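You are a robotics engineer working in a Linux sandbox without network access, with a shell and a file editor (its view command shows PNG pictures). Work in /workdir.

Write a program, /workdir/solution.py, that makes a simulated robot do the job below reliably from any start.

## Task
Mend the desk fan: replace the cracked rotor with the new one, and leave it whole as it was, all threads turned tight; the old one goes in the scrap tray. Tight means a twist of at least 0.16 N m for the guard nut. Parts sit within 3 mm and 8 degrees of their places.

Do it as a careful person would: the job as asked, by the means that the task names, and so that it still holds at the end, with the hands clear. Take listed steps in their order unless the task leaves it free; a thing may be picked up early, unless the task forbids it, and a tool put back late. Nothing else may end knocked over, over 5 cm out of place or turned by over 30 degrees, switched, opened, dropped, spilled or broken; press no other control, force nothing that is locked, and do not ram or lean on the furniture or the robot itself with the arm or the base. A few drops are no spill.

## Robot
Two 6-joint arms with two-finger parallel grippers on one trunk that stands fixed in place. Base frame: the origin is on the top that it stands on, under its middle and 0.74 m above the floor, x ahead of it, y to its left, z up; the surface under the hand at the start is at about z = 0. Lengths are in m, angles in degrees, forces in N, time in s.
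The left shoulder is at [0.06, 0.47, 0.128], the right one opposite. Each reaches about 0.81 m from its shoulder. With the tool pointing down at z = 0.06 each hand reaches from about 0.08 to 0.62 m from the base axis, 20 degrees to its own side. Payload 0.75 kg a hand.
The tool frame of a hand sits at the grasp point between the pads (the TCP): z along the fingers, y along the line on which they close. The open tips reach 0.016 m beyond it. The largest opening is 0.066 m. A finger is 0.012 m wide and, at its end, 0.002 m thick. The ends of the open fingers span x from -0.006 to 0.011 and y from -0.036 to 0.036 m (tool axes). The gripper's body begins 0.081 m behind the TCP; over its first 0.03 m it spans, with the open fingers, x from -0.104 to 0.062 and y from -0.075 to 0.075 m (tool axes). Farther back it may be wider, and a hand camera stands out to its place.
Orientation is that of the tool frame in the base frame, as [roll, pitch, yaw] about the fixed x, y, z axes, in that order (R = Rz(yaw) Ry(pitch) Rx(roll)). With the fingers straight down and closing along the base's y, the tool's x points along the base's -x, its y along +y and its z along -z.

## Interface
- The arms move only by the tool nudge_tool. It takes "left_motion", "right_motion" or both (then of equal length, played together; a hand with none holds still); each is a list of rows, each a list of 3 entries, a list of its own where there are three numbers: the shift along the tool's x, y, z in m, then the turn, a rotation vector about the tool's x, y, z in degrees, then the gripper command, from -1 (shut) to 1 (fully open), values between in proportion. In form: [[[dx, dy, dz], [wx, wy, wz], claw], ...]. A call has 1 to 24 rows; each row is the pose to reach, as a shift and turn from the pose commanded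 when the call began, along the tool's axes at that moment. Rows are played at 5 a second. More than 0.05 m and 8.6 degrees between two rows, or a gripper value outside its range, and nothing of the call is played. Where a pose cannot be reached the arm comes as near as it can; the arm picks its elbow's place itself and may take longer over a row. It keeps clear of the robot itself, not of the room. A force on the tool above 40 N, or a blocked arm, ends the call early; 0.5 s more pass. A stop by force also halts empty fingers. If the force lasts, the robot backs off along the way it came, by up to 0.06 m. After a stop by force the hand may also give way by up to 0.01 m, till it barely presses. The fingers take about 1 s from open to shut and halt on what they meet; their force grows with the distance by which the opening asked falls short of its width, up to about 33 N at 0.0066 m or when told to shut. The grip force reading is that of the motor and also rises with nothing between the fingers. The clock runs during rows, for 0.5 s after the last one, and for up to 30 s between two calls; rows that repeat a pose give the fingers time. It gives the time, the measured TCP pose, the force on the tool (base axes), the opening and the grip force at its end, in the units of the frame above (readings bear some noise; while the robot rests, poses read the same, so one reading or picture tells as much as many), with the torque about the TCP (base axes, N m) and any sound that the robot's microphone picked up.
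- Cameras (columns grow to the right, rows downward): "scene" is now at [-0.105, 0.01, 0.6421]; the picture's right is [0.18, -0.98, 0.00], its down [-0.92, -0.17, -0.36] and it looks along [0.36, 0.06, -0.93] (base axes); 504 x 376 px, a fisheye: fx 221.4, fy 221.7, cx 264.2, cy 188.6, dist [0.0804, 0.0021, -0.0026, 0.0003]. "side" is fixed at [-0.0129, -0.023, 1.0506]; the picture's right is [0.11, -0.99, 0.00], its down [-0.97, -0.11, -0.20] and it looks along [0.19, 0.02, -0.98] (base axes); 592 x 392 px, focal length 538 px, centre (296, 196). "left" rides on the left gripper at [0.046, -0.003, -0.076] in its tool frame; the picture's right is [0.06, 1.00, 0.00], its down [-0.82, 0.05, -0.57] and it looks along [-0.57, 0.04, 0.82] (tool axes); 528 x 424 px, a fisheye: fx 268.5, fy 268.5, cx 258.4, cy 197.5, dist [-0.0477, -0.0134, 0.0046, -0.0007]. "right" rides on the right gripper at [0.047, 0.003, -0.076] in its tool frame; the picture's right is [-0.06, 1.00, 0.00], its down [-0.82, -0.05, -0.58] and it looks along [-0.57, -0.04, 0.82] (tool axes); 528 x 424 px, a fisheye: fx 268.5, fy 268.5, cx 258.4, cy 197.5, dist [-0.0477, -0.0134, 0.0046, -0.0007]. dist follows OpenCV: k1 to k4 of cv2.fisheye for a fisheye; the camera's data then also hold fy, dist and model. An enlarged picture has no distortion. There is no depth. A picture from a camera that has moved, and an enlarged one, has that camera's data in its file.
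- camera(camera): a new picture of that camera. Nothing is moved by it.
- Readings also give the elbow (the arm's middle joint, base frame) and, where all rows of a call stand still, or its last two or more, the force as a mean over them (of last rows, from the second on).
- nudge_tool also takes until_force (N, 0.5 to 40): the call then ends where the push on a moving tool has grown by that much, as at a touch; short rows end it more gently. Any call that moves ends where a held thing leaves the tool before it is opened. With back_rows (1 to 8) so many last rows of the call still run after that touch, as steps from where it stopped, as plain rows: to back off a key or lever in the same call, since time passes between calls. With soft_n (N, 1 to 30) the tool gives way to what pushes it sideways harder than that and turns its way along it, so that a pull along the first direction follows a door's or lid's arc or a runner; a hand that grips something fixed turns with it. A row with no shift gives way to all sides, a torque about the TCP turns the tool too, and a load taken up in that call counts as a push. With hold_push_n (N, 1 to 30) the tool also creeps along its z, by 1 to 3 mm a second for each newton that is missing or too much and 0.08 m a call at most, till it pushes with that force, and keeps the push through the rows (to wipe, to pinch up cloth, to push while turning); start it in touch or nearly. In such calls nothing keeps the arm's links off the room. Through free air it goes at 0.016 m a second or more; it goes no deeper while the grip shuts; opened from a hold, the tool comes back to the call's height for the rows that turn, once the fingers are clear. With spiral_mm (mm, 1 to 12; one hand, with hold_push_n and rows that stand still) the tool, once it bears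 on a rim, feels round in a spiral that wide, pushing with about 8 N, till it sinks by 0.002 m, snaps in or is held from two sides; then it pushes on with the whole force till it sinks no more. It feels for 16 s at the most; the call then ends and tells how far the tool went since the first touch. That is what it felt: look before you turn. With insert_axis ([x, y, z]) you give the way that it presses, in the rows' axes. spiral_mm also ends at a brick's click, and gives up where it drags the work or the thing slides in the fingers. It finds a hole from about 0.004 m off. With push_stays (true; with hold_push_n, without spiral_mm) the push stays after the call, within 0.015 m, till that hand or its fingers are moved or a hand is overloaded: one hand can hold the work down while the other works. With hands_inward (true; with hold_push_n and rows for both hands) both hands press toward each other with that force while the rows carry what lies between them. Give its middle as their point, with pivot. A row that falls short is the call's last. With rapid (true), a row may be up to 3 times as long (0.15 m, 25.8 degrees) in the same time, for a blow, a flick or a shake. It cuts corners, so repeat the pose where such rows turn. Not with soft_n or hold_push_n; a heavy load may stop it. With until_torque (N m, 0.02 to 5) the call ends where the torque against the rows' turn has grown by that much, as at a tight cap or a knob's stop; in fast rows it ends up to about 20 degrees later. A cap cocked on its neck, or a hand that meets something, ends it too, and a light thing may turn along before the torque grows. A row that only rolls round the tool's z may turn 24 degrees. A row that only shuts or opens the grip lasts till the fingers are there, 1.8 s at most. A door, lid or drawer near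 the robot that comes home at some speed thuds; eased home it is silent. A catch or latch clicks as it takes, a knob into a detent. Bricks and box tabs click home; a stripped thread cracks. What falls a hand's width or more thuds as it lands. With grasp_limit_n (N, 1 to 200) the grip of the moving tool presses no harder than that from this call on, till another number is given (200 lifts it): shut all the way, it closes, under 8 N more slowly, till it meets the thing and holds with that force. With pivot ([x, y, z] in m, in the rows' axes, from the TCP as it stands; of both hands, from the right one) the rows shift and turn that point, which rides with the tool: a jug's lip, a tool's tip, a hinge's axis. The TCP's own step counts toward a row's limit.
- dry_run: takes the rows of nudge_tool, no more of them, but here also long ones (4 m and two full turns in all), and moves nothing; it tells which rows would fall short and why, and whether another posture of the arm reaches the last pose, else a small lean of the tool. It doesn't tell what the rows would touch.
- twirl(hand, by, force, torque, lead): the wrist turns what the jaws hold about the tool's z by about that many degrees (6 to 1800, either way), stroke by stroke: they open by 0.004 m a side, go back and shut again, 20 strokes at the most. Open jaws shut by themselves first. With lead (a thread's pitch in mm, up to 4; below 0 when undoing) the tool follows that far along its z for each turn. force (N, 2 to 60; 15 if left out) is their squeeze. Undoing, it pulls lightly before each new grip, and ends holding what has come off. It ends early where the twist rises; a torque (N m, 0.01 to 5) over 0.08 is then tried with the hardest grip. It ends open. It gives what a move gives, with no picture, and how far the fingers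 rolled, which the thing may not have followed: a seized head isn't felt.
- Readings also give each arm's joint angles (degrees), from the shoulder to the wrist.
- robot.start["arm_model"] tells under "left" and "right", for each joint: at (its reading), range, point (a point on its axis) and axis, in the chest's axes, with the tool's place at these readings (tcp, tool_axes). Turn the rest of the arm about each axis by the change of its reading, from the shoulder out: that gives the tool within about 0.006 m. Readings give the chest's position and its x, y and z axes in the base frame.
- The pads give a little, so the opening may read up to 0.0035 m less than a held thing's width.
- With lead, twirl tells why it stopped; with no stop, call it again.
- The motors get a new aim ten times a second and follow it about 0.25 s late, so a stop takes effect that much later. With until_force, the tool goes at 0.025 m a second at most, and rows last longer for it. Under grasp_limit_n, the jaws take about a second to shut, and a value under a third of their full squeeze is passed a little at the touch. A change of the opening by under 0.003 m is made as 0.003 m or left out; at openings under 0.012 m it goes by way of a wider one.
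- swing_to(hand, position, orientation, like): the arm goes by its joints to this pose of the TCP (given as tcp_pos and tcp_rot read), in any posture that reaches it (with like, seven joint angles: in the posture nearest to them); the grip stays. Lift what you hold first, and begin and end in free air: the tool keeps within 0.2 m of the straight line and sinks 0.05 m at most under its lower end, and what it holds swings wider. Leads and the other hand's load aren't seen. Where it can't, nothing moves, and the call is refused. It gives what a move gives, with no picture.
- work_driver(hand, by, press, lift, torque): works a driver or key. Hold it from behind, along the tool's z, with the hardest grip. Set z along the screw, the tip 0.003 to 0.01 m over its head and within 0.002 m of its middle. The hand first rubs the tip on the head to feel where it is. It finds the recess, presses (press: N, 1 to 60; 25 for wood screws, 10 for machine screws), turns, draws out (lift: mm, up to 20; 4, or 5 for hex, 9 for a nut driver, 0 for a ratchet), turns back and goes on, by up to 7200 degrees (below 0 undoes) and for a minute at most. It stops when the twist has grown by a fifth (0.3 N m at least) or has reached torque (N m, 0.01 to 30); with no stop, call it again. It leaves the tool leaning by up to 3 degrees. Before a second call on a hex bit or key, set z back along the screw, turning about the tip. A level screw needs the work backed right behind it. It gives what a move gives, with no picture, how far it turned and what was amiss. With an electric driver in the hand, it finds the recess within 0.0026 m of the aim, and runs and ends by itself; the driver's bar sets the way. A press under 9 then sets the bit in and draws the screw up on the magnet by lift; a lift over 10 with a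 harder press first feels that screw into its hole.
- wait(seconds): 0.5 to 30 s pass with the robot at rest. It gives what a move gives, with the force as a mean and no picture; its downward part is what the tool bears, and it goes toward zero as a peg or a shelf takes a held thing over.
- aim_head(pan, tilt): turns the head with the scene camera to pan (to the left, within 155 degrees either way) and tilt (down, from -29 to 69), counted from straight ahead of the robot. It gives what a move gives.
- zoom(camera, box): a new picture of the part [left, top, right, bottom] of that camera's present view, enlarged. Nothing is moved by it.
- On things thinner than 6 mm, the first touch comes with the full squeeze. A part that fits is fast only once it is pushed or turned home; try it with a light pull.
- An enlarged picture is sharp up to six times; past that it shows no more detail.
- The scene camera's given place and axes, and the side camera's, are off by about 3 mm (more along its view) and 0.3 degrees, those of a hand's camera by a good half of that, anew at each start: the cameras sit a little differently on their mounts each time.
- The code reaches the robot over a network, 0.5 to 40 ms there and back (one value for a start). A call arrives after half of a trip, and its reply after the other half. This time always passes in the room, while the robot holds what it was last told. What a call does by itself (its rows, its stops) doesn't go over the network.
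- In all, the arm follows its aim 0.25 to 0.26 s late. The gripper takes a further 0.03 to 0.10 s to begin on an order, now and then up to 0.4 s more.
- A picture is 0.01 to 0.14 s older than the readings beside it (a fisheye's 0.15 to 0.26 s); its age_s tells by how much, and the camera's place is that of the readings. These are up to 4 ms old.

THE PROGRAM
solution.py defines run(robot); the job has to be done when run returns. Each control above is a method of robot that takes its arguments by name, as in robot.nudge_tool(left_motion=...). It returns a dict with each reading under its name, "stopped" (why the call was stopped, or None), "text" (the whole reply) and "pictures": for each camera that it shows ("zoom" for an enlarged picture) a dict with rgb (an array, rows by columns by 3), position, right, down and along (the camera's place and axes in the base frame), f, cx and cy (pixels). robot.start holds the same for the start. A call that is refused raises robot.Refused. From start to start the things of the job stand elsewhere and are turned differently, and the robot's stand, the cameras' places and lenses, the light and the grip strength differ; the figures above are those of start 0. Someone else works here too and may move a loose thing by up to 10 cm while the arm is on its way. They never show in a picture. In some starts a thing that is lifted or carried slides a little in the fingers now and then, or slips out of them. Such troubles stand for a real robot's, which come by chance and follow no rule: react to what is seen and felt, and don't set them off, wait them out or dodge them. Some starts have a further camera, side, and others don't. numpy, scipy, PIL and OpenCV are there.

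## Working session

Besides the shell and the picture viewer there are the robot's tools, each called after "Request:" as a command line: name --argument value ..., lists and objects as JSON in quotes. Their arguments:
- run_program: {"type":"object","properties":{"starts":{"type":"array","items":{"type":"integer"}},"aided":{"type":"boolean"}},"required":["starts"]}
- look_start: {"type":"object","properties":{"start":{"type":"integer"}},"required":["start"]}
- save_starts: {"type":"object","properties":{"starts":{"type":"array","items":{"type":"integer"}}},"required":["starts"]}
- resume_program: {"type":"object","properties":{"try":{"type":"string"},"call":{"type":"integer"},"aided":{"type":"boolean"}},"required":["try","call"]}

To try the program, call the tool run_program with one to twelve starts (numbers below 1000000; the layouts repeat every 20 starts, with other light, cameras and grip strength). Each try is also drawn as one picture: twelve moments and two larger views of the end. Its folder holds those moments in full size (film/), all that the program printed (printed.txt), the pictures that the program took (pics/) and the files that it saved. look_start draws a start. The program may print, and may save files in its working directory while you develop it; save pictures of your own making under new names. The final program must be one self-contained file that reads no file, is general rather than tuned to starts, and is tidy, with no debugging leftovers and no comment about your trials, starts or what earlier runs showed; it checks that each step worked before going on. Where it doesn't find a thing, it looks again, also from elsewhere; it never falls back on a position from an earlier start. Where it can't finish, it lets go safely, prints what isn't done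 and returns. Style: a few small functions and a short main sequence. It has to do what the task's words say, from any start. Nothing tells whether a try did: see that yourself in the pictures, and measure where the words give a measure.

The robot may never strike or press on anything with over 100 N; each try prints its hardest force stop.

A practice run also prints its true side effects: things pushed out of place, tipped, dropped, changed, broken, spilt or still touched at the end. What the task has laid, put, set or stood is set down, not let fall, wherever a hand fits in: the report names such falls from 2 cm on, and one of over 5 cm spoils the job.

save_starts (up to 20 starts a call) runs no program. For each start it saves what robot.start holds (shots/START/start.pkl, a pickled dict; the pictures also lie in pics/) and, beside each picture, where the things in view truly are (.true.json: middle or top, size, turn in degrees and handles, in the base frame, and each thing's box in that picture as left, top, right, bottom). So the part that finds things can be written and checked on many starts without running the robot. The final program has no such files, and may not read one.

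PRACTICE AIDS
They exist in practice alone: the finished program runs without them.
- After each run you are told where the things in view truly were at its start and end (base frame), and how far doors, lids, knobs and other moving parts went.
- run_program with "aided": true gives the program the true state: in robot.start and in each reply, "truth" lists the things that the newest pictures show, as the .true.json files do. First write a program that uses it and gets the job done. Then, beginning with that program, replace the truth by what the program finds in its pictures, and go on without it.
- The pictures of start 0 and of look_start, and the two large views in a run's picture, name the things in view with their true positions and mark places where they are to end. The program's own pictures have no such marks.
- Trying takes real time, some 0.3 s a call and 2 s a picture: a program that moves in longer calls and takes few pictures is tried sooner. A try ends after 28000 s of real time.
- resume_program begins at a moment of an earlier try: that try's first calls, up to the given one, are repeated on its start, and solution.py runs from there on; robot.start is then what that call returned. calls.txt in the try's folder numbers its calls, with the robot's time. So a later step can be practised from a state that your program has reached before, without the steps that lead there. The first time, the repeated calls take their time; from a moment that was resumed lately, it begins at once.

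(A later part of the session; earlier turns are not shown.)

```bash
cd /workdir && cat src/3_hand.py src/4_bench.py
```

```text
# ---------------------------------------------------------------- Arms

STIFFNESS = np.array([150, 150, 250, 50, 80, 13])  # of the joints, in N m a radian
OPEN, WRIST, ARM = 0.066, 0.2, 0.606  # the widest opening, TCP to wrist, and wrist to shoulder at full stretch
LOW, HIGH = 0.19, 0.33  # the heights at which a hand travels: over the fan, and over what stands behind it
NEAREST = 0.3  # the least distance from the shoulder at which it does so
WOUND, ROLL_AXIS = 166, np.array([0.0014, 0, 0])  # how far the wrist rolls either way, and about which point of the tool
SAG, MOST_BIAS = np.array([0, 0, 0.004, 0, 0, 0]), np.array([0.007, 0.007, 0.007, 2, 2, 2])


def camera_pose(picture):
    axes = np.array([picture['right'], picture['down'], picture['along']]).T
    return pose(picture['position'], Rotation.from_matrix(axes).as_matrix())


def between(A, B, step=0.035):
    x = offset(B, A)
    count = int(max(1, np.ceil(norm(x[:3]) / step), np.ceil(norm(x[3:]) / 8)))
    return [moved(A, x * i / count) for i in range(1, count + 1)]


def play(paths, **options):
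    """Moves the hands along their paths, in step; False where the torque that was asked for stopped them."""
    hand = next(iter(paths))
    for i in range(0, len(paths[hand]), 24):
        rows = {h.side + '_motion': [h.row(T) for T in path[i:i + 24]] for h, path in paths.items()}
        reply = hand.robot.nudge_tool(**rows, **options)
        stopped = reply['stopped'] or 'out of reach' * ('out of reach' in reply['text'])
        for h in (hand, hand.other):
            h.read(reply)
            if 'force' in stopped or stopped and h in paths:
                h.aim = h.at
            elif h in paths:
                h.aim = paths[h][i:i + 24][-1]
        if 'torque' in stopped:
            return False
        if stopped:
            raise Trouble(stopped)
    return True


class Hand:
    """An arm with its gripper and camera. at is the tool's pose and aim the one commanded, both without the tilt
    by which the readings are off. load is the part that it carries, held that part's pose in the tool frame, and
    put where it last stood each part. Nothing tall stands nearer than free_ahead."""

    def __init__(self, robot, side):
        self.robot, self.side, self.other = robot, side, None
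        self.model = robot.start['arm_model'][side]
        self.shoulder = np.add(self.model['point'][1], robot.start['chest position'])
        self.inward = -np.sign(self.shoulder[1])
        self.tilt, self.bias, self.claw, self.heard = np.zeros(3), SAG, 1.0, set()
        self.load, self.held, self.put, self.free_ahead = None, np.eye(4), {}, 0.0
        self.read(robot.start)
        self.aim = self.at
        picture = robot.start['pictures'][side]
        self.mount = inv(camera_pose(picture)) @ self.at
        fingers, fitting = refine(View(picture), self.at, lambda eye: FINGERS, [0.003] * 3 + [0.05] * 3, self.at, (14, 10, 6, 4, 3, 2))
        self.camera_error = -(inv(self.at) @ fingers)[:3, 3] * (fitting.mean() > 0.6)
        log(side, 'camera error', f1(self.camera_error * 1000), 'q %.2f' % fitting.mean())  #DEV

    def read(self, reply):
        position, angles, torque, self.joints, self.opening = (
            reply[f'{self.side}_{key}'] for key in ('tcp_pos', 'tcp_rot', 'wrist_torque', 'joint angles', 'opening'))
        T = pose(position, Rotation.from_euler('xyz', angles, degrees=True).as_matrix())
        self.at, self.twist = self.as_read(T, -1), -T[:3, 2] @ torque
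        self.wound = self.inward * self.joints[6]
        self.heard |= {sound for sound in ('pop', 'snap') if sound in reply['text']}
        self.force = np.array(reply[self.side + '_force'])  #DEV

    def row(self, T):
        step = inv(self.as_read(self.aim)) @ self.as_read(T)
        return [step[:3, 3].tolist(), turn_of(step[:3, :3]).tolist(), self.claw]

    def sync(self):
        """Parks, and commands that pose outright, since all rows count from the commanded one."""
        self.park()
        T = self.as_read(self.aim)
        angles = Rotation.from_matrix(T[:3, :3]).as_euler('xyz', degrees=True)
        self.read(self.robot.swing_to(hand=self.side, position=T[:3, 3].tolist(), orientation=angles.tolist(), like=self.joints))

    # Poses

    def heading(self, T):
        return bearing(T[:3, 3] - self.shoulder)

    def reach(self, T):
        return norm(T[:2, 3] - self.shoulder[:2])

    def as_read(self, T, sign=1):
        """A pose of the tool as the arm reads it; sign -1 leads back."""
        return moved(T, np.r_[0, 0, 0, sign * turn(UP * self.heading(T)) @ self.tilt])

    def set_tilt(self, tilt):
        aim, at, self.tilt = self.as_read(self.aim), self.as_read(self.at), tilt
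        self.aim, self.at = self.as_read(aim, -1), self.as_read(at, -1)
        log('  tilt', self.side, f1(self.tilt))  #DEV

    def level_by(self, T):
        """Learns the tilt of the readings from the measured pose of a level part; gives that pose without it."""
        seen = inv(self.at) @ T
        self.set_tilt(self.tilt + turn(-UP * self.heading(self.at)) @ np.degrees(np.cross(UP, T[:3, 2])))
        return self.at @ seen

    def facing(self, T, rolls=(0, 45, -45, 90, -90, 150, -150)):
        """The pose T of the load, turned about its own axis so that the wrist comes to stand at the first of these
        rolls that suits the arm."""
        poses = [T @ spin(self.heading(T) - roll - bearing(-(T @ inv(self.held))[:, 0])) for roll in rolls]
        return next((P for P in poses if self.at_ease(above(P @ inv(self.held), 0.025))), poses[0])

    def raised(self, T, degrees):
        """T swung up about the shoulder."""
        axis = np.cross(T[:3, 3] - self.shoulder, UP)
        return pose(self.shoulder, turn(axis * degrees / norm(axis))) @ pose(-self.shoulder) @ T

    def at_ease(self, T):
        """Whether at T the arm is not stretched out, not folded back toward the wall, and not bent too far at the wrist."""
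        T = self.as_read(T)
        wrist = (apply(T, -WRIST * UP) - self.shoulder) / ARM
        rise, fold = np.degrees([np.arcsin(wrist[2] / norm(wrist)), np.arccos(min(norm(wrist), 1))])
        forearm = turn(UP * bearing(wrist)) @ turn([0, fold - rise, 0])[:, 0]
        return fold > 15 and rise + fold < 92 and forearm @ T[:3, 2] > np.cos(np.radians(119))

    def within_reach(self, T):
        """T, leaning toward the shoulder or away from it as far as the arm asks."""
        axis = np.cross(T[:3, 3] - self.shoulder, UP)
        leans = (moved(T, np.r_[0, 0, 0, axis * lean / norm(axis)]) for lean in sorted(range(-60, 60), key=abs))
        return next(filter(self.at_ease, leans), T)

    def pushing(self, T, force):
        """The command beyond T at which the soft joints push down with that force."""
        F, axes, points = np.eye(4), [], []
        for i in (0, 1, 3, 4, 5, 6):
            axes.append(F[:3, :3] @ self.model['axis'][i])
            points.append(apply(F, self.model['point'][i]))
            F = pose(points[-1], turn(axes[-1] * (self.joints[i] - self.model['at'][i]))) @ pose(-points[-1]) @ F
        levers = np.cross(axes, apply(F, self.model['tcp']) - np.array(points))
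        give = -force * levers[:, 2] / STIFFNESS
        return moved(T, np.r_[give @ levers, np.degrees(give @ axes)])

    # Moves

    def follow(self, poses, step=0.035):
        """Goes straight from pose to pose, and comes to rest."""
        play({self: [T for A, B in zip([self.aim] + poses, poses) for T in between(A, B, step)] + poses[-1:]})

    def travel(self, T):
        """Takes the load, or the empty tool, to T: up, round the shoulder and down."""
        T = self.within_reach(T @ inv(self.held))
        a, b = (np.r_[self.heading(P), max(self.reach(P), NEAREST), turn_of(hand_down(self.heading(P))[:3, :3].T @ P[:3, :3])]
                for P in (self.aim, T))
        count = int(np.ceil(max(abs(b[0] - a[0]) / 3.5 + norm(b[2:] - a[2:]) / 8, abs(b[1] - a[1]) / 0.03, 1)))
        way = [self.aloft(heading, reach, 0) @ pose(rotation=turn(twist)) for heading, reach, *twist in np.linspace(a, b, count + 1)]
        ahead = max(P[0, 3] for P in way) + 0.05 + (self.load.size / 2 if self.load else 0)
        height = max(self.aim[2, 3], T[2, 3], LOW if ahead < self.free_ahead else HIGH)
        self.follow([self.within_reach(above(P, height)) for P in way] + [T])

    def aloft(self, heading, reach, height, lean=0):
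        return pose((*self.shoulder[:2], height)) @ spin(heading) @ pose((reach, 0, 0)) @ hand_down(0, lean)

    def lookout(self, heading, reach, lean=0):
        """Goes to a high pose; heading counts toward the other arm."""
        T = self.within_reach(self.aloft(self.inward * heading, reach, HIGH, lean))
        if norm(T - self.aim) > 0.001:
            self.travel(T @ self.held)

    def park(self):
        self.lookout(12, NEAREST)

    def settle(self, T, within=0.001):
        """Brings the load, or the empty tool, to T. It comes from above, so that the shoulder's play is always
        taken up the same way, and learns how far off the arm comes to rest."""
        T = self.within_reach(T @ inv(self.held))
        for _ in range(6):
            miss = offset(T, self.at)
            if norm(miss[:2]) < within and abs(miss[2]) < max(within, 0.002) and norm(miss[3:]) < 1.5:
                break
            arc = [self.raised(moved(T, self.bias), a) for a in (3.5, 2, 1, 0.5, 0.2, 0, 0)]
            play({self: between(self.aim, arc[0]) + arc})
            self.bias = SAG + np.clip(self.bias - SAG + 0.7 * offset(T, self.at), -MOST_BIAS, MOST_BIAS)
        log('  settle', _, f1(offset(T, self.at) * K6), 'bias', f1(self.bias * K6))  #DEV
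        if norm(offset(T, self.at)[:3]) > within + 0.004:
            self.bias = SAG
            raise Trouble(f'the {self.side} hand is blocked')

    def touch_down(self, stalls=2):
        """Sinks by small steps until the tool stalls that often in a row; at first from the shoulder alone, which
        keeps it on its line."""
        heights = [self.at[2, 3]]
        for step in range(16):
            self.follow([self.raised(self.aim, np.degrees(-0.004 / self.reach(self.at))) if step < 3 else above(self.aim, -0.004)])
            heights.append(self.at[2, 3])
            log('    sink', f1([1000 * (heights[-2] - heights[-1])]), f1(self.at[:3, 3] * 1000), self.force)  #DEV
            if len(heights) > stalls and heights[-1 - stalls] - heights[-1] < 0.0012 * stalls:
                return
        raise Trouble(f'the {self.load.name} finds nothing to stand on')

    def lift(self, height):
        """Swings up from the shoulder until the tool has risen that far."""
        goal = self.at[2, 3] + height
        for _ in range(12):
            missing = goal - self.at[2, 3]
            if missing > 0:
                self.follow([self.raised(self.aim, np.degrees((missing + 0.003) / self.reach(self.at)))], 0.008)

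    def relax(self):
        """Takes back whatever the tool presses with."""
        self.follow([moved(self.at, self.bias)], 0.01)

    def roll(self, degrees, rate=22, pitch=0.0, **options):
        count = int(np.ceil(abs(degrees) / rate)) or 1
        return play({self: [self.aim @ pose(UP * pitch * a / 360, turn(UP * a)) for a in np.linspace(0, degrees, count + 1)[1:]]}, **options)

    def spread(self, opening):
        self.claw = float(np.clip(2 * opening / OPEN - 1, -1, 1))
        play({self: [self.aim] * 2})

    def shut(self, width):
        self.spread(0)
        if abs(self.opening - width) > 0.003:
            raise Trouble(f'the {self.side} fingers hold {self.opening:.4f} m, not {width} m')

    def carry(self, part, T):
        self.load, self.held = part, inv(self.at) @ T

    def unload(self):
        self.load, self.held = None, np.eye(4)

    def release(self):
        """Opens the fingers and draws them back."""
        self.relax()
        self.unload()
        if self.claw == -1:
            self.spread(self.opening + 0.014)
        self.lift(0.004)
        self.follow([self.aim @ pose(-UP * 0.035)], 0.01)

    # Sight

    def look(self):
        picture = self.robot.camera(camera=self.side)['pictures'][self.side]
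        read = camera_pose(picture) @ self.mount
        self.at = self.as_read(read, -1)
        self.true_from_read = self.at @ inv(read)
        return View(picture, self)

    def check_load(self):
        """Measures anew how the load sits in the fingers, where it may slide and tip; gives the picture."""
        view = self.look()
        if not self.load:
            return view
        T, quality = None, 0.0
        for tip in (0, 12, -12, 24, -24):
            if quality < 0.65:
                guess = self.at @ pose(UP * 0.01, turn([0, tip, 0])) @ pose(-UP * 0.01) @ self.held
                T, quality = max((T, quality), fit(view, self.load, guess, 0.008, 6, 0.005, 6), key=lambda found: found[1])
        if quality < FAIR:
            raise Trouble(f'the {self.load.name} has slipped')
        self.held = inv(self.at) @ T
        return view

    def measure(self, part, guess, span=0.006, yaw_span=0, rise=0.004, tilt=1.0, least=FAIR):
        """The pose of a part that lies near guess, as this arm finds it."""
        view = self.check_load()
        if self.load and self.load is not GUARD:
            part = behind(part, inv(guess) @ self.at @ self.held @ pose(UP * 0.009), self.load.size / 2 + 0.004)
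        T, quality = fit(view, part, guess, span, yaw_span, rise, tilt)
        if quality < least:
            raise Trouble(f'the {part.name} is not where it was')
        return T
# ---------------------------------------------------------------- The bench as a whole

NUT_ROOM, GUARD_ROOM = 0.06, 0.11


class Bench:
    """The two hands, where the things were last seen, and how far the work has got."""

    def __init__(self, robot):
        self.robot = robot
        self.hands = self.left, self.right = Hand(robot, 'left'), Hand(robot, 'right')
        self.left.other, self.right.other = self.right, self.left
        self.fan = None
        self.on_fan = {'guard', 'cracked rotor', -STUD, STUD}
        self.undone = {-STUD: 0, STUD: 0}

    def outline(self):
        """The fan as it looks now."""
        part = COVERED_FAN if 'guard' in self.on_fan else HOUSING
        for x in self.on_fan & {-STUD, STUD}:
            part = with_nut(part, x)
        return part

    def nearer_hand(self, T):
        return min(self.hands, key=lambda hand: hand.reach(T))

    def park(self):
        for hand in self.hands:
            hand.park()

    def sync(self):
        for hand in self.hands:
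            hand.sync()

    def scene(self, pan=0, tilt=62):
        self.robot.aim_head(pan=pan, tilt=tilt)
        return View(self.robot.camera(camera='scene')['pictures']['scene'])

    def views(self):
        """Ever more pictures of the bench: from the head, then from the free hands."""
        self.park()
        for pan in (0, -35, 35):
            yield self.scene(pan)
        for hand in self.hands:
            if not hand.load:
                for heading, reach in ((30, 0.33), (60, 0.4), (85, 0.34)):
                    hand.lookout(heading, reach, 10)
                    yield hand.look()
                hand.park()

    def enlarged(self, view, T, radius):
        half = int(np.clip(view.focal[0] * radius / norm(T[:3, 3] - view.eye), 44, 150))
        u, v = np.clip(view.pixels(T[:3, 3]), half, view.size - half).astype(int).tolist()
        reply = self.robot.zoom(camera=view.hand.side if view.hand else 'scene', box=[u - half, v - half, u + half, v + half])
        return View(reply['pictures']['zoom'], view.hand, view.gain)

    def find(self, part, near=None):
        """The pose of a part on the bench; of several, the one nearest to near."""
        for view in self.views():
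            guesses = [pose((*xy, part.rest)) @ spin(-90) for xy in patches(view, part)]
            if near is not None:
                guesses = sorted([near] + guesses, key=lambda T: apart(T, near))
            for guess in guesses:
                if view.shows(apply(guess, circle(part.size / 2, 0, DARK, 20)[:, :3])).mean() < 0.9:
                    continue
                span = part.slack
                T, quality = fit(self.enlarged(view, guess, 0.11 + span), part, guess, span, part.period // 2, 0.004, 1)
                if quality > GOOD:
                    if view.hand:
                        view.hand.park()
                    return pose((*T[:2, 3], part.rest)) @ spin(bearing(T[:, 0]))
        raise Trouble(f'the {part.name} is not to be seen')

    def find_fan(self):
        fan = self.find(self.outline(), self.fan)
        along = [0, -1, 0, 0] if self.fan is None else self.fan[:, 0]
        self.fan = fan if fan[:, 0] @ along > 0 else fan @ spin(180)

    def free_spot(self, hand, radius):
        """A pose on the mat with that much room round it, handy for the hand and well clear of tall things. A spot
        for a nut leaves room for the guard."""
        mat = cv2.morphologyEx(plan_view(self.scene(), is_mat, 0), cv2.MORPH_CLOSE, np.ones((3, 3)))
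        to_things, to_back = (cv2.distanceTransform(np.ascontiguousarray(m), cv2.DIST_L2, 5) * CELL
                              for m in (mat, np.maximum.accumulate(mat[::-1])[::-1]))
        self.left.free_ahead = self.right.free_ahead = TABLE[(to_back == 0) & (np.abs(TABLE[..., 1]) < 0.33), 0].min(initial=0.6)
        log('  free ahead %.3f' % hand.free_ahead)  #DEV
        to_fan, to_pole = distances(self.fan[:, 3]), distances(np.zeros(2))
        for hand, radius in ((self.nearer_hand(self.fan), GUARD_ROOM), (hand, radius))[radius == GUARD_ROOM:]:
            reach = distances(hand.shoulder)
            margin = np.min([to_things - radius, to_back - 0.15, to_fan - 0.215, to_pole - 0.18, reach - 0.28, 0.5 - reach], 0)
            best = np.unravel_index(np.argmax(np.minimum(margin, 0.01) - 0.02 * (to_pole + to_fan)), margin.shape)
            to_things = np.minimum(to_things, distances(TABLE[best]) - radius + 0.02)
            log('  spot', f1(TABLE[best] * 1000), 'margin %.3f' % margin[best])  #DEV
        if margin[best] < -0.025:
            raise Trouble('there is no room on the mat')
        return pose(TABLE[best])
```

```bash
cd /workdir && cat src/5_steps.py; cat dev/mk.py dev/hooks.py
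```

```text
# ---------------------------------------------------------------- Handling

PITCH, THREAD = 0.001, 2180  # of the studs: m a turn, and degrees from free to tight
SEATED = 90  # a nut that stops with more degrees than this to go has snagged
TIGHT = 0.27  # the twist to read on a nut: 0.16 N m, the wrist's friction and a margin
SEAT = pose(UP * -0.034)  # the rotor's pose in the fan's frame
FOOT = 0.06  # the radius of the fan's foot


def close_in(hand, part, T, goal, heights):
    """Brings the load, or the empty tool, down by these heights over goal, which is given in the part's frame.
    Gives the part's pose as measured on the way."""
    hand.travel(above(T @ goal, heights[0]))
    T = hand.measure(part, T, 0.025, 12, 0.012, 4)
    if part.period:
        T = hand.level_by(T)
    for height in heights[1:]:
        hand.settle(above(T @ goal, height), 0.0007 + height / 20)
        T = hand.measure(part, T)
    return T


def grasp_of(part, lean=0):
    """The tool's pose on a part, in that part's frame."""
    return pose(UP * (part.grip - 0.016)) @ hand_down(90, lean) @ pose((-0.002, 0, -0.016))


def take(hand, part, T, grasp):
    hand.spread(part.width + 0.022)
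    T = close_in(hand, part, T, grasp, (0.06, 0.02))
    hand.settle(T @ grasp)
    hand.shut(part.width)
    hand.carry(part, T)
    hand.lift(0.02)
    hand.check_load()


def pick_up(hand, part, T, lean=0):
    askew = hand.heading(T) - bearing(T[:, 1])
    rest = wrapped(askew, part.period or 1)
    take(hand, part, T @ spin(askew - rest), spin(0 if part is GUARD else rest) @ grasp_of(part, lean))


def set_down(hand, spot, holder=None):
    """Stands the load on spot. A part that is to hold it there is measured on the way."""
    T = hand.put[hand.load.name] = hand.facing(above(spot, hand.load.rest))
    hand.travel(above(T, 0.046))
    if holder:
        T[:2, 3] = hand.measure(holder, spot, 0.02, 6, 0.012, 4)[:2, 3]
        hand.settle(above(T, 0.046), 0.004)
    hand.check_load()
    hand.settle(above(T, 0.024), 0.004)
    hand.touch_down()
    log('  down', f1(offset(hand.at @ hand.held, T) * K6), hand.force)  #DEV
    hand.release()
    watch(hand, True)  #DEV


def fetch(bench, hand, part, seat, lean=0):
    """Picks up a part for its seat in the open fan, and gives the fan's pose. The part will hide the fan, so the
    empty hand measures that first."""
    T = bench.find(part, hand.put.get(part.name))
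    hand.spread(OPEN)
    fan = close_in(hand, HOUSING, bench.fan, seat @ grasp_of(part, lean), (0.06, 0.03))
    tilt = hand.tilt
    pick_up(hand, part, T, lean)
    hand.set_tilt(tilt)
    return fan


def clear_away(bench):
    """Lets go of the fan, stands what the hands carry on the mat, and parks them."""
    for hand in bench.hands:
        if hand.load and abs(hand.opening - hand.load.width) > 0.004:
            hand.unload()
        if hand.at[2, 3] < LOW and hand.load:
            hand.relax()
            hand.lift(0.03)
        elif hand.at[2, 3] < LOW:
            hand.release()
    bench.sync()
    for hand in bench.hands:
        if hand.load:
            set_down(hand, bench.free_spot(hand, NUT_ROOM if hand.load is NUT else GUARD_ROOM))
            hand.park()


def land(hand, part, T, goal, height, stalls):
    """Lowers the load from that height onto goal, anew if it is seen to rest aside or too high; gives the part's pose."""
    hand.heard = set()
    for _ in range(4):
        hand.settle(above(T @ goal, height + 0.003), 0.0012)
        T = hand.measure(part, T, rise=0.001, tilt=0.3)
        hand.settle(above(T @ goal, height), 0.0007)
        for _ in range(3):
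            hand.touch_down(stalls)
            if 'snap' in hand.heard:
                return T
            T = hand.measure(part, T, rise=0.001, tilt=0.3)
            miss = (inv(T @ goal) @ hand.at @ hand.held)[:3, 3]
            log('  misfit', f1(miss * 1000), hand.force)  #DEV
            watch(hand, True)  #DEV
            if norm(miss[:2]) > 0.0014:
                break
            if miss[2] < 0.0025:
                return T
    raise Trouble(f'the {hand.load.name} does not go on')


# ---------------------------------------------------------------- The nuts
# A lug's frame is the fan's, moved to the stud.

def lift_off(bench, hand, x, lug):
    """Lifts the nut in the fingers and carries it; but if the fan is seen to hang on, puts it back."""
    part, start, aim = behind(about(bench.outline(), x), pose(UP * 0.016), 0.016), hand.at, hand.aim
    lug = pose((*start[:2, 3], lug[2, 3]), lug[:3, :3])
    hand.lift(0.026)
    view, rise = hand.look(), (hand.at - start)[2, 3]
    tipped = pose((*hand.at[:2, 3], lug[2, 3] + rise), lug[:3, :3] @ turn([0, -np.sign(x) * np.degrees(rise / (STUD + FOOT)), 0]))
    standing, hanging = (fit(view, part, T, 0.01, 18, 0.004, 3)[1] for T in (lug, tipped))
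    log('  behind', 'standing %.2f hanging %.2f' % (standing, hanging))  #DEV
    watch(hand, True)  #DEV
    if hanging > max(standing, FAIR):
        hand.follow([aim], 0.004)
        raise Trouble('the nut is still on its thread')
    hand.carry(NUT, hand.at @ inv(pose(UP * NUT.grip) @ hand_down(0)))
    bench.on_fan.remove(x)


def reach_nut(bench, hand, x):
    """Brings the open fingers round the nut on the stud at x; gives the pose of its lug."""
    grasp = pose(UP * (NUT.grip + PITCH * bench.undone[x] / 360)) @ hand_down(90)
    hand.spread(NUT.width + 0.02)
    lug = close_in(hand, about(bench.outline(), x), bench.fan @ pose((x, 0, 0)), grasp, (0.06, 0.025))
    hand.settle(lug @ grasp, 0.003)
    return lug


def stroke(hand, degrees, rate=22, **options):
    """Centres on the nut, takes it with the wrist wound back, and turns it; above 0 does it up. Gives the turn made."""
    hand.spread(NUT.width + 0.013)
    nut = hand.at[:3, 3] - UP * NUT.grip
    hand.follow([hand.raised(hand.aim, 2.5)])
    hand.roll((140 if degrees > 0 else -WOUND) - degrees - hand.wound)
    nut = hand.measure(NUT, pose(nut) @ spin(bearing(hand.at[:, 0])), 0.008)
    hand.settle(above(nut, NUT.grip) @ hand_down(180) @ pose(-ROLL_AXIS))
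    hand.shut(NUT.width)
    start = hand.wound
    hand.roll(degrees, rate, PITCH, **options)
    log('  stroke', degrees, 'j7', hand.wound, 'twist %.2f' % hand.twist, f1(hand.at[:3, 3] * 1000), hand.opening, hand.force)  #DEV
    return hand.wound - start


def tighten(hand):
    """Turns on by small steps; whether the twist has come up to TIGHT."""
    for _ in range(15):
        hand.roll(2)
        log('  tighten', hand.wound, 'twist %.2f' % hand.twist, hand.opening)  #DEV
        if hand.twist > TIGHT:
            return True
    return False


def remove_nut(bench, x):
    hand = bench.right if x > 0 else bench.left
    if x in bench.on_fan:
        spot = bench.free_spot(hand, NUT_ROOM)
        lug = reach_nut(bench, hand, x)
        for goal in np.arange(THREAD + 140, bench.undone[x] + 20, -2 * WOUND)[::-1]:
            bench.undone[x] -= stroke(hand, bench.undone[x] - goal)
        bench.undone[x] = THREAD - 40
        lift_off(bench, hand, x, lug)
        set_down(hand, spot)
    bench.find(NUT, hand.put.get('nut'))


def start_nut(bench, hand, x):
    """Sets the nut on its stud and gives it its first turn."""
    pick_up(hand, NUT, bench.find(NUT, hand.put.get('nut')))
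    part, lug, tip = about(bench.outline(), x), bench.fan @ pose((x, 0, 0)), pose(UP * 0.006)
    across = hand.heading(lug) - bearing(lug[:, 1])
    lug = close_in(hand, part, lug, inv(lug) @ hand.facing(lug @ tip, [across]), (0.06, 0.03, 0.015))
    tip = inv(lug) @ hand.facing(lug @ tip, [-WOUND])
    hand.roll(-WOUND - hand.wound)
    lug = land(hand, part, lug, tip, 0.005, 1)
    hand.follow([hand.pushing(hand.aim, 2)], 0.003)
    hand.unload()
    bench.on_fan.add(x)
    bench.undone[x] = THREAD - 2 * WOUND
    hand.roll(WOUND - hand.wound, 10, PITCH)
    return lug


def fit_nut(bench, x):
    hand = bench.right if x > 0 else bench.left
    lug = (reach_nut if x in bench.on_fan else start_nut)(bench, hand, x)
    snags = 0
    while snags < 3:
        turned = stroke(hand, 280, 12, until_torque=0.14)
        bench.undone[x] -= turned
        if turned < 270 and bench.undone[x] < SEATED and tighten(hand):
            log('  undone', bench.undone[x])  #DEV
            hand.release()
            watch(hand, True)  #DEV
            return
        snags += turned < 140
        if bench.undone[x] < -THREAD / 2:
            bench.undone[x] = 0
            lift_off(bench, hand, x, lug)
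            raise Trouble('the nut has missed its thread')
    if bench.undone[x] > SEATED:
        hand.release()
        bench.find_fan()
        remove_nut(bench, x)
    raise Trouble('the nut does not get tight on its seat')


# ---------------------------------------------------------------- The guard

def remove_guard(bench):
    hand = bench.nearer_hand(bench.fan)
    if 'guard' in bench.on_fan:
        spot = bench.free_spot(hand, GUARD_ROOM)
        try:
            take(hand, GUARD, bench.fan, grasp_of(GUARD))
        finally:
            if hand.load:
                bench.on_fan.remove('guard')
        set_down(hand, spot)
    bench.find(GUARD, hand.put.get('guard'))


def fit_guard(bench):
    if 'guard' in bench.on_fan:
        remove_guard(bench)
        bench.find_fan()
    hand = bench.nearer_hand(bench.fan)
    fan = fetch(bench, hand, GUARD, np.eye(4))
    hand.travel(above(fan, 0.05))
    hand.check_load()
    hand.settle(above(fan, 0.03), 0.001)
    fan = hand.measure(HOUSING, fan, 0.004, 0, 0.001, 0.3)
    hand.settle(above(fan, 0.015), 0.0007)
    hand.touch_down()
    hand.check_load()
    log('  rel', f1(offset(hand.at @ hand.held, fan) * K6), hand.force)  #DEV
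    if (hand.at @ hand.held - fan)[2, 3] > 0.007:
        raise Trouble('the guard stands on its studs')
    hand.release()
    bench.on_fan.add('guard')
    guard = inv(fan) @ hand.measure(GUARD, fan, 0.01, 6, 0.01, 4)
    log('  rel', f1(offset(guard, np.eye(4)) * K6))  #DEV
    watch(hand, True)  #DEV
    if guard[2, 3] > 0.004 or tilt_of(guard) > 2:
        raise Trouble('the guard is not down over its studs')


# ---------------------------------------------------------------- The rotors

def pull_rotor(bench):
    """The right hand pinches the housing's wall and bears down while the left draws the rotor off its shaft."""
    holder, puller = bench.right, bench.left
    side = spin(-60 if bearing(bench.fan[:, 0]) > -125 else 30)
    wall = side @ pose((0.0725, -0.009, -0.019)) @ hand_down(90, -40) @ pose((0, 0, -0.016))
    holder.spread(OPEN)
    fan = close_in(holder, HOUSING, bench.fan, wall, (0.06, 0.03))
    holder.spread(0.016)
    holder.settle(fan @ wall, 0.0015)
    holder.shut(0.004)
    watch(holder, True)  #DEV
    hub = SEAT @ side @ spin(-32) @ grasp_of(OLD_ROTOR, 25)
    puller.spread(OLD_ROTOR.width + 0.02)
    fan = close_in(puller, HOUSING, bench.fan, hub, (0.07, 0.03))
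    rotor = puller.measure(OLD_ROTOR, fan @ SEAT, 0.002, 60, 0.001, 0.5)
    puller.settle(fan @ hub)
    puller.shut(OLD_ROTOR.width)
    start, hold, pull, puller.heard = puller.at, holder.aim, puller.aim, set()
    for force in range(8, 50, 3):
        play({holder: [holder.pushing(hold, min(force + 4, 17))] * 2, puller: [puller.pushing(pull, -force)] * 2})
        log('  pull', force, f1(offset(puller.at, start) * K6), puller.force, '|', f1(offset(holder.at, hold) * K6), holder.force)  #DEV
        if 'pop' in puller.heard or (puller.at - start)[2, 3] > 0.015:
            break
    if 'pop' not in puller.heard:
        play({holder: [hold] * 3, puller: [pull] * 3})
        raise Trouble('the rotor does not come off')
    puller.carry(OLD_ROTOR, puller.at @ inv(start) @ rotor)
    bench.on_fan.remove('cracked rotor')
    puller.follow([above(pull, 0.03)], 0.01)
    log('  popped', f1(offset(puller.at, start) * K6), puller.force)  #DEV
    holder.release()
    holder.follow([holder.aim @ pose(-UP * 0.04)])
    puller.lift(start[2, 3] + 0.055 - puller.at[2, 3])
    puller.check_load()


def scrap_rotor(bench):
    hand, tray = bench.left, bench.find(TRAY)
    if 'cracked rotor' in bench.on_fan:
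        pull_rotor(bench)
    elif apart(bench.find(OLD_ROTOR), tray) > 0.03:
        pick_up(hand, OLD_ROTOR, bench.find(OLD_ROTOR))
    if hand.load:
        set_down(hand, tray, TRAY)
    if apart(bench.find(OLD_ROTOR, tray), bench.find(TRAY)) > 0.03:
        raise Trouble('the cracked rotor is not in the tray')


def press_home(hand):
    start = hand.aim
    for force in range(3, 33, 3):
        if 'snap' in hand.heard:
            return
        hand.follow([hand.pushing(start, force)], 0.004)
        log('  press', force, f1(offset(hand.at, start) * K6), hand.force)  #DEV
    raise Trouble('the rotor does not snap home')


def fit_rotor(bench):
    hand = bench.right
    if 'new rotor' in bench.on_fan:
        return
    seat = SEAT @ spin(hand.heading(bench.fan) - bearing(bench.fan[:, 1]))
    fan = fetch(bench, hand, NEW_ROTOR, seat, np.clip(150 * (hand.reach(bench.fan) - 0.5), 0, 20))
    seat = inv(fan) @ hand.facing(fan @ SEAT)
    hand.travel(above(fan @ seat, 0.06))
    hand.check_load()
    hand.settle(above(fan @ seat, 0.04), 0.002)
    fan = hand.measure(HOUSING, fan, rise=0.002, tilt=0.5)
    try:
        land(hand, HOUSING, fan, seat, 0.023, 2)
        press_home(hand)
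    finally:
        if 'snap' in hand.heard:
            hand.unload()
            bench.on_fan.add('new rotor')
    hand.release()
    watch(hand, True)  #DEV


# ---------------------------------------------------------------- The job

STEPS = (('taking the right nut off', remove_nut, STUD), ('taking the left nut off', remove_nut, -STUD),
         ('taking the guard off', remove_guard), ('scrapping the cracked rotor', scrap_rotor),
         ('fitting the new rotor', fit_rotor), ('fitting the guard', fit_guard),
         ('doing up the right nut', fit_nut, STUD), ('doing up the left nut', fit_nut, -STUD))


def works(bench, name, action, *details):
    try:
        action(bench, *details)
        return True
    except (Trouble, bench.robot.Refused) as trouble:
        print(f'Trouble in {name}: {trouble}')
        log('TROUBLE', name, trouble)  #DEV
        return False


def attempt(bench, name, step, *details):
    """Tries a step up to five times, each time with free hands and a new look at the fan."""
    for _ in range(5):
        if works(bench, name, Bench.find_fan) and works(bench, name, step, *details):
            return True
        any(works(bench, 'clearing away', clear_away) for _ in range(3))
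    return False


def run(robot):
    bench = Bench(robot)
    first = restore(bench)  #DEV
    if first: Bench.sync, keep = (lambda b: setattr(Bench, 'sync', keep)), Bench.sync  #DEV
    works(bench, 'parking', Bench.sync)
    for done, step in enumerate(STEPS):
        if done < first: continue  #DEV
        snapshot(bench, done, step[0])  #DEV
        if not attempt(bench, *step):
            print('Not done:', ', '.join(name for name, *_ in STEPS[done:]))
            return
    works(bench, 'parking', Bench.park)
    print('The fan is mended.')
"""mk.py [final | RUN STEP] [stop=N]: builds solution.py"""
import sys, glob, re, pickle
args = [a for a in sys.argv[1:] if '=' not in a]; opts = [a for a in sys.argv[1:] if '=' in a]
text = '\n\n'.join(open(f).read() for f in sorted(glob.glob('/workdir/src/*.py')))
if args == ['final']:
    text = ''.join(l for l in text.splitlines(True) if not l.rstrip().endswith('#DEV'))
else:
    text += '\n\n' + open('/workdir/dev/hooks.py').read()
    if args:
        run = glob.glob(f'/workdir/runs/{args[0]}')[0].split('/')[-1]
        text += f'RESUME = {run!r}, {args[1]}\n'
        print('resume', run, 'call', pickle.load(open(f'/workdir/runs/{run}/state{args[1]}.pkl', 'rb'))[0])
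    for o in opts: text += o + '\n'
compile(text, 'solution.py', 'exec')
open('/workdir/solution.py', 'w').write(text)
DEBUG = {}
K6 = np.array([1000, 1000, 1000, 1, 1, 1])
np.set_printoptions(precision=4, suppress=True, linewidth=200)
FITS = []
QUIET = False
TAPE = None
RESUME = None
STOP_AT = 99
def f1(x): return '[' + ' '.join('%.1f' % v for v in x) + ']'
def log(*a):
    if not QUIET: print('%4d %4.0f' % (TAPE.n, TAPE.time) if TAPE else '', *a, **({'file': TAPE.log, 'flush': True} if TAPE and TAPE.live else {}))
def overlay(view, dbg, text):
    im = np.clip(view.rgb, 0, 255).astype(np.uint8)
    im = cv2.resize(im, None, fx=2, fy=2, interpolation=cv2.INTER_CUBIC)
    if 'uv' in dbg:
        for uv, n, s, m, st in zip(dbg['uv'], dbg['n'], dbg['shift'], dbg['miss'], dbg['strength']):
            q = (uv + n * (s - m) + .5) * 2 - .5
            cv2.circle(im, (int(round(q[0])), int(round(q[1]))), 2, (0, 255, 0) if abs(m) < 1 and st > .25 else (255, 0, 0), -1)
    cv2.putText(im, text, (5, 30), 0, 1, (255, 0, 255), 2)
    return im
def log_fit(view, part, guess, fits, spread):
    import os
    T, q = max(fits, key=lambda f: f[1].sum()); q = q.mean(); DEBUG.clear()
    refine(view, T, part.edges, spread, T, (2,))
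    n = TAPE.n if TAPE else 0
    if TAPE and TAPE.live:
        os.makedirs('fits', exist_ok=True)
        cv2.imwrite('fits/%04d_%s.jpg' % (n, part.name.replace(' ', '')), overlay(view, DEBUG, '%d %s %.2f' % (n, part.name, q))[..., ::-1])
    else:
        FITS.append((n, part, view, dict(DEBUG), guess, T, q))
    true = ''
    names = {'fan': 'desk fan', 'guard': 'fan guard', 'nut': 'guard nut'}
    c = [t for t in (TAPE.truth if TAPE else []) if t['name'] == names.get(part.name, part.name) and 'centre' in t]
    if c:
        t = min(c, key=lambda t: norm(np.array(t['centre']) - T[:3, 3]))
        true = 'TRUE %s y%s t%s' % (f1(np.array(t['centre']) * 1000), t.get('yaw'), t.get('tilt'))
    log('  fit', part.name, view.hand.side[0] if view.hand else 'S', 'q %.2f' % q, 'n', len(DEBUG.get('uv', [])), 'd', f1(offset(T, guess) * K6), 'sd', f1(DEBUG.get('sd', np.zeros(6)) * K6), 'at', f1(T[:3, 3] * 1000), 'y%.0f t%.1f' % (bearing(T[:, 0]), tilt_of(T)), true)
PLAIN = ('left_', 'right_', 'chest', 'head', 'time_s', 'left joints', 'right joints', 'stops so far')
def packed(reply):
    r = dict(reply)
    r['pictures'] = {k: dict(p, rgb=cv2.imencode('.png', np.ascontiguousarray(p['rgb']))[1]) for k, p in (reply.get('pictures') or {}).items()}
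    return r
def unpacked(r):
    return dict(r, pictures={k: dict(p, rgb=cv2.imdecode(p['rgb'], 1)) for k, p in r['pictures'].items()})
class Tape:
    live = True
    def __init__(self, robot):
        import pickle
        self.robot, self.Refused, self.n, self.time, self.truth = robot, robot.Refused, 0, 0, []
        self.file, self.log = open('tape.pkl', 'wb'), open('log.txt', 'w')
        self.start = robot.start; self.aided = 'truth' in robot.start
        if RESUME:
            self.start = unpacked(pickle.load(open(f'/workdir/runs/{RESUME[0]}/tape.pkl', 'rb')))
        pickle.dump(packed(self.start), self.file)
    def __getattr__(self, name):
        import pickle
        def call(**kw):
            reply = getattr(self.robot, name)(**kw)
            self.n += 1; self.time = reply.get('time_s') or self.time
            if reply.get('pictures'): self.truth = reply.get('truth') or []
            pickle.dump((self.n, name, kw, packed(reply)), self.file); self.file.flush()
            extra = [l for l in reply['text'].split('\n') if l and not l.startswith(PLAIN)]
            if extra and name not in ('camera', 'zoom'): log('  !!', name, extra)
            return reply
        return call
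WATCH = False
def watch(hand, always=False):
    if (WATCH or always) and TAPE.aided:
        TAPE.camera(camera=hand.side)
        log('    true', [(t['name'][-5:], t['centre'], t['yaw'], t['tilt']) for t in TAPE.truth if 'centre' in t and 'goal' not in t['name'] and (t['name'] == 'desk fan' or norm(np.array(t['centre']) - hand.at[:3, 3]) < .08)])
KEEP = ('robot', 'other', 'hands', 'left', 'right', 'load')
def snapshot(bench, done, name):
    import pickle
    if done >= STOP_AT: raise SystemExit
    log('==== step', done, name)
    if TAPE.live: pickle.dump((TAPE.n, [{k: v for k, v in vars(o).items() if k not in KEEP} for o in (bench, *bench.hands)]), open(f'state{done}.pkl', 'wb'))
def restore(bench):
    import pickle
    if not RESUME: return 0
    TAPE.n, states = pickle.load(open(f'/workdir/runs/{RESUME[0]}/state{RESUME[1]}.pkl', 'rb'))
    for o, s in zip((bench, *bench.hands), states): vars(o).update(s)
    return RESUME[1]
_run = run
def run(robot):
    global TAPE
    TAPE = Tape(robot)
    try:
        _run(TAPE)
    except SystemExit:
        pass
    except Exception:
        import traceback; log(traceback.format_exc()); print('CRASH', TAPE.n, traceback.format_exc().strip().split('\n')[-1][:200])
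        for c in ('scene', 'left', 'right'): TAPE.camera(camera=c)
```

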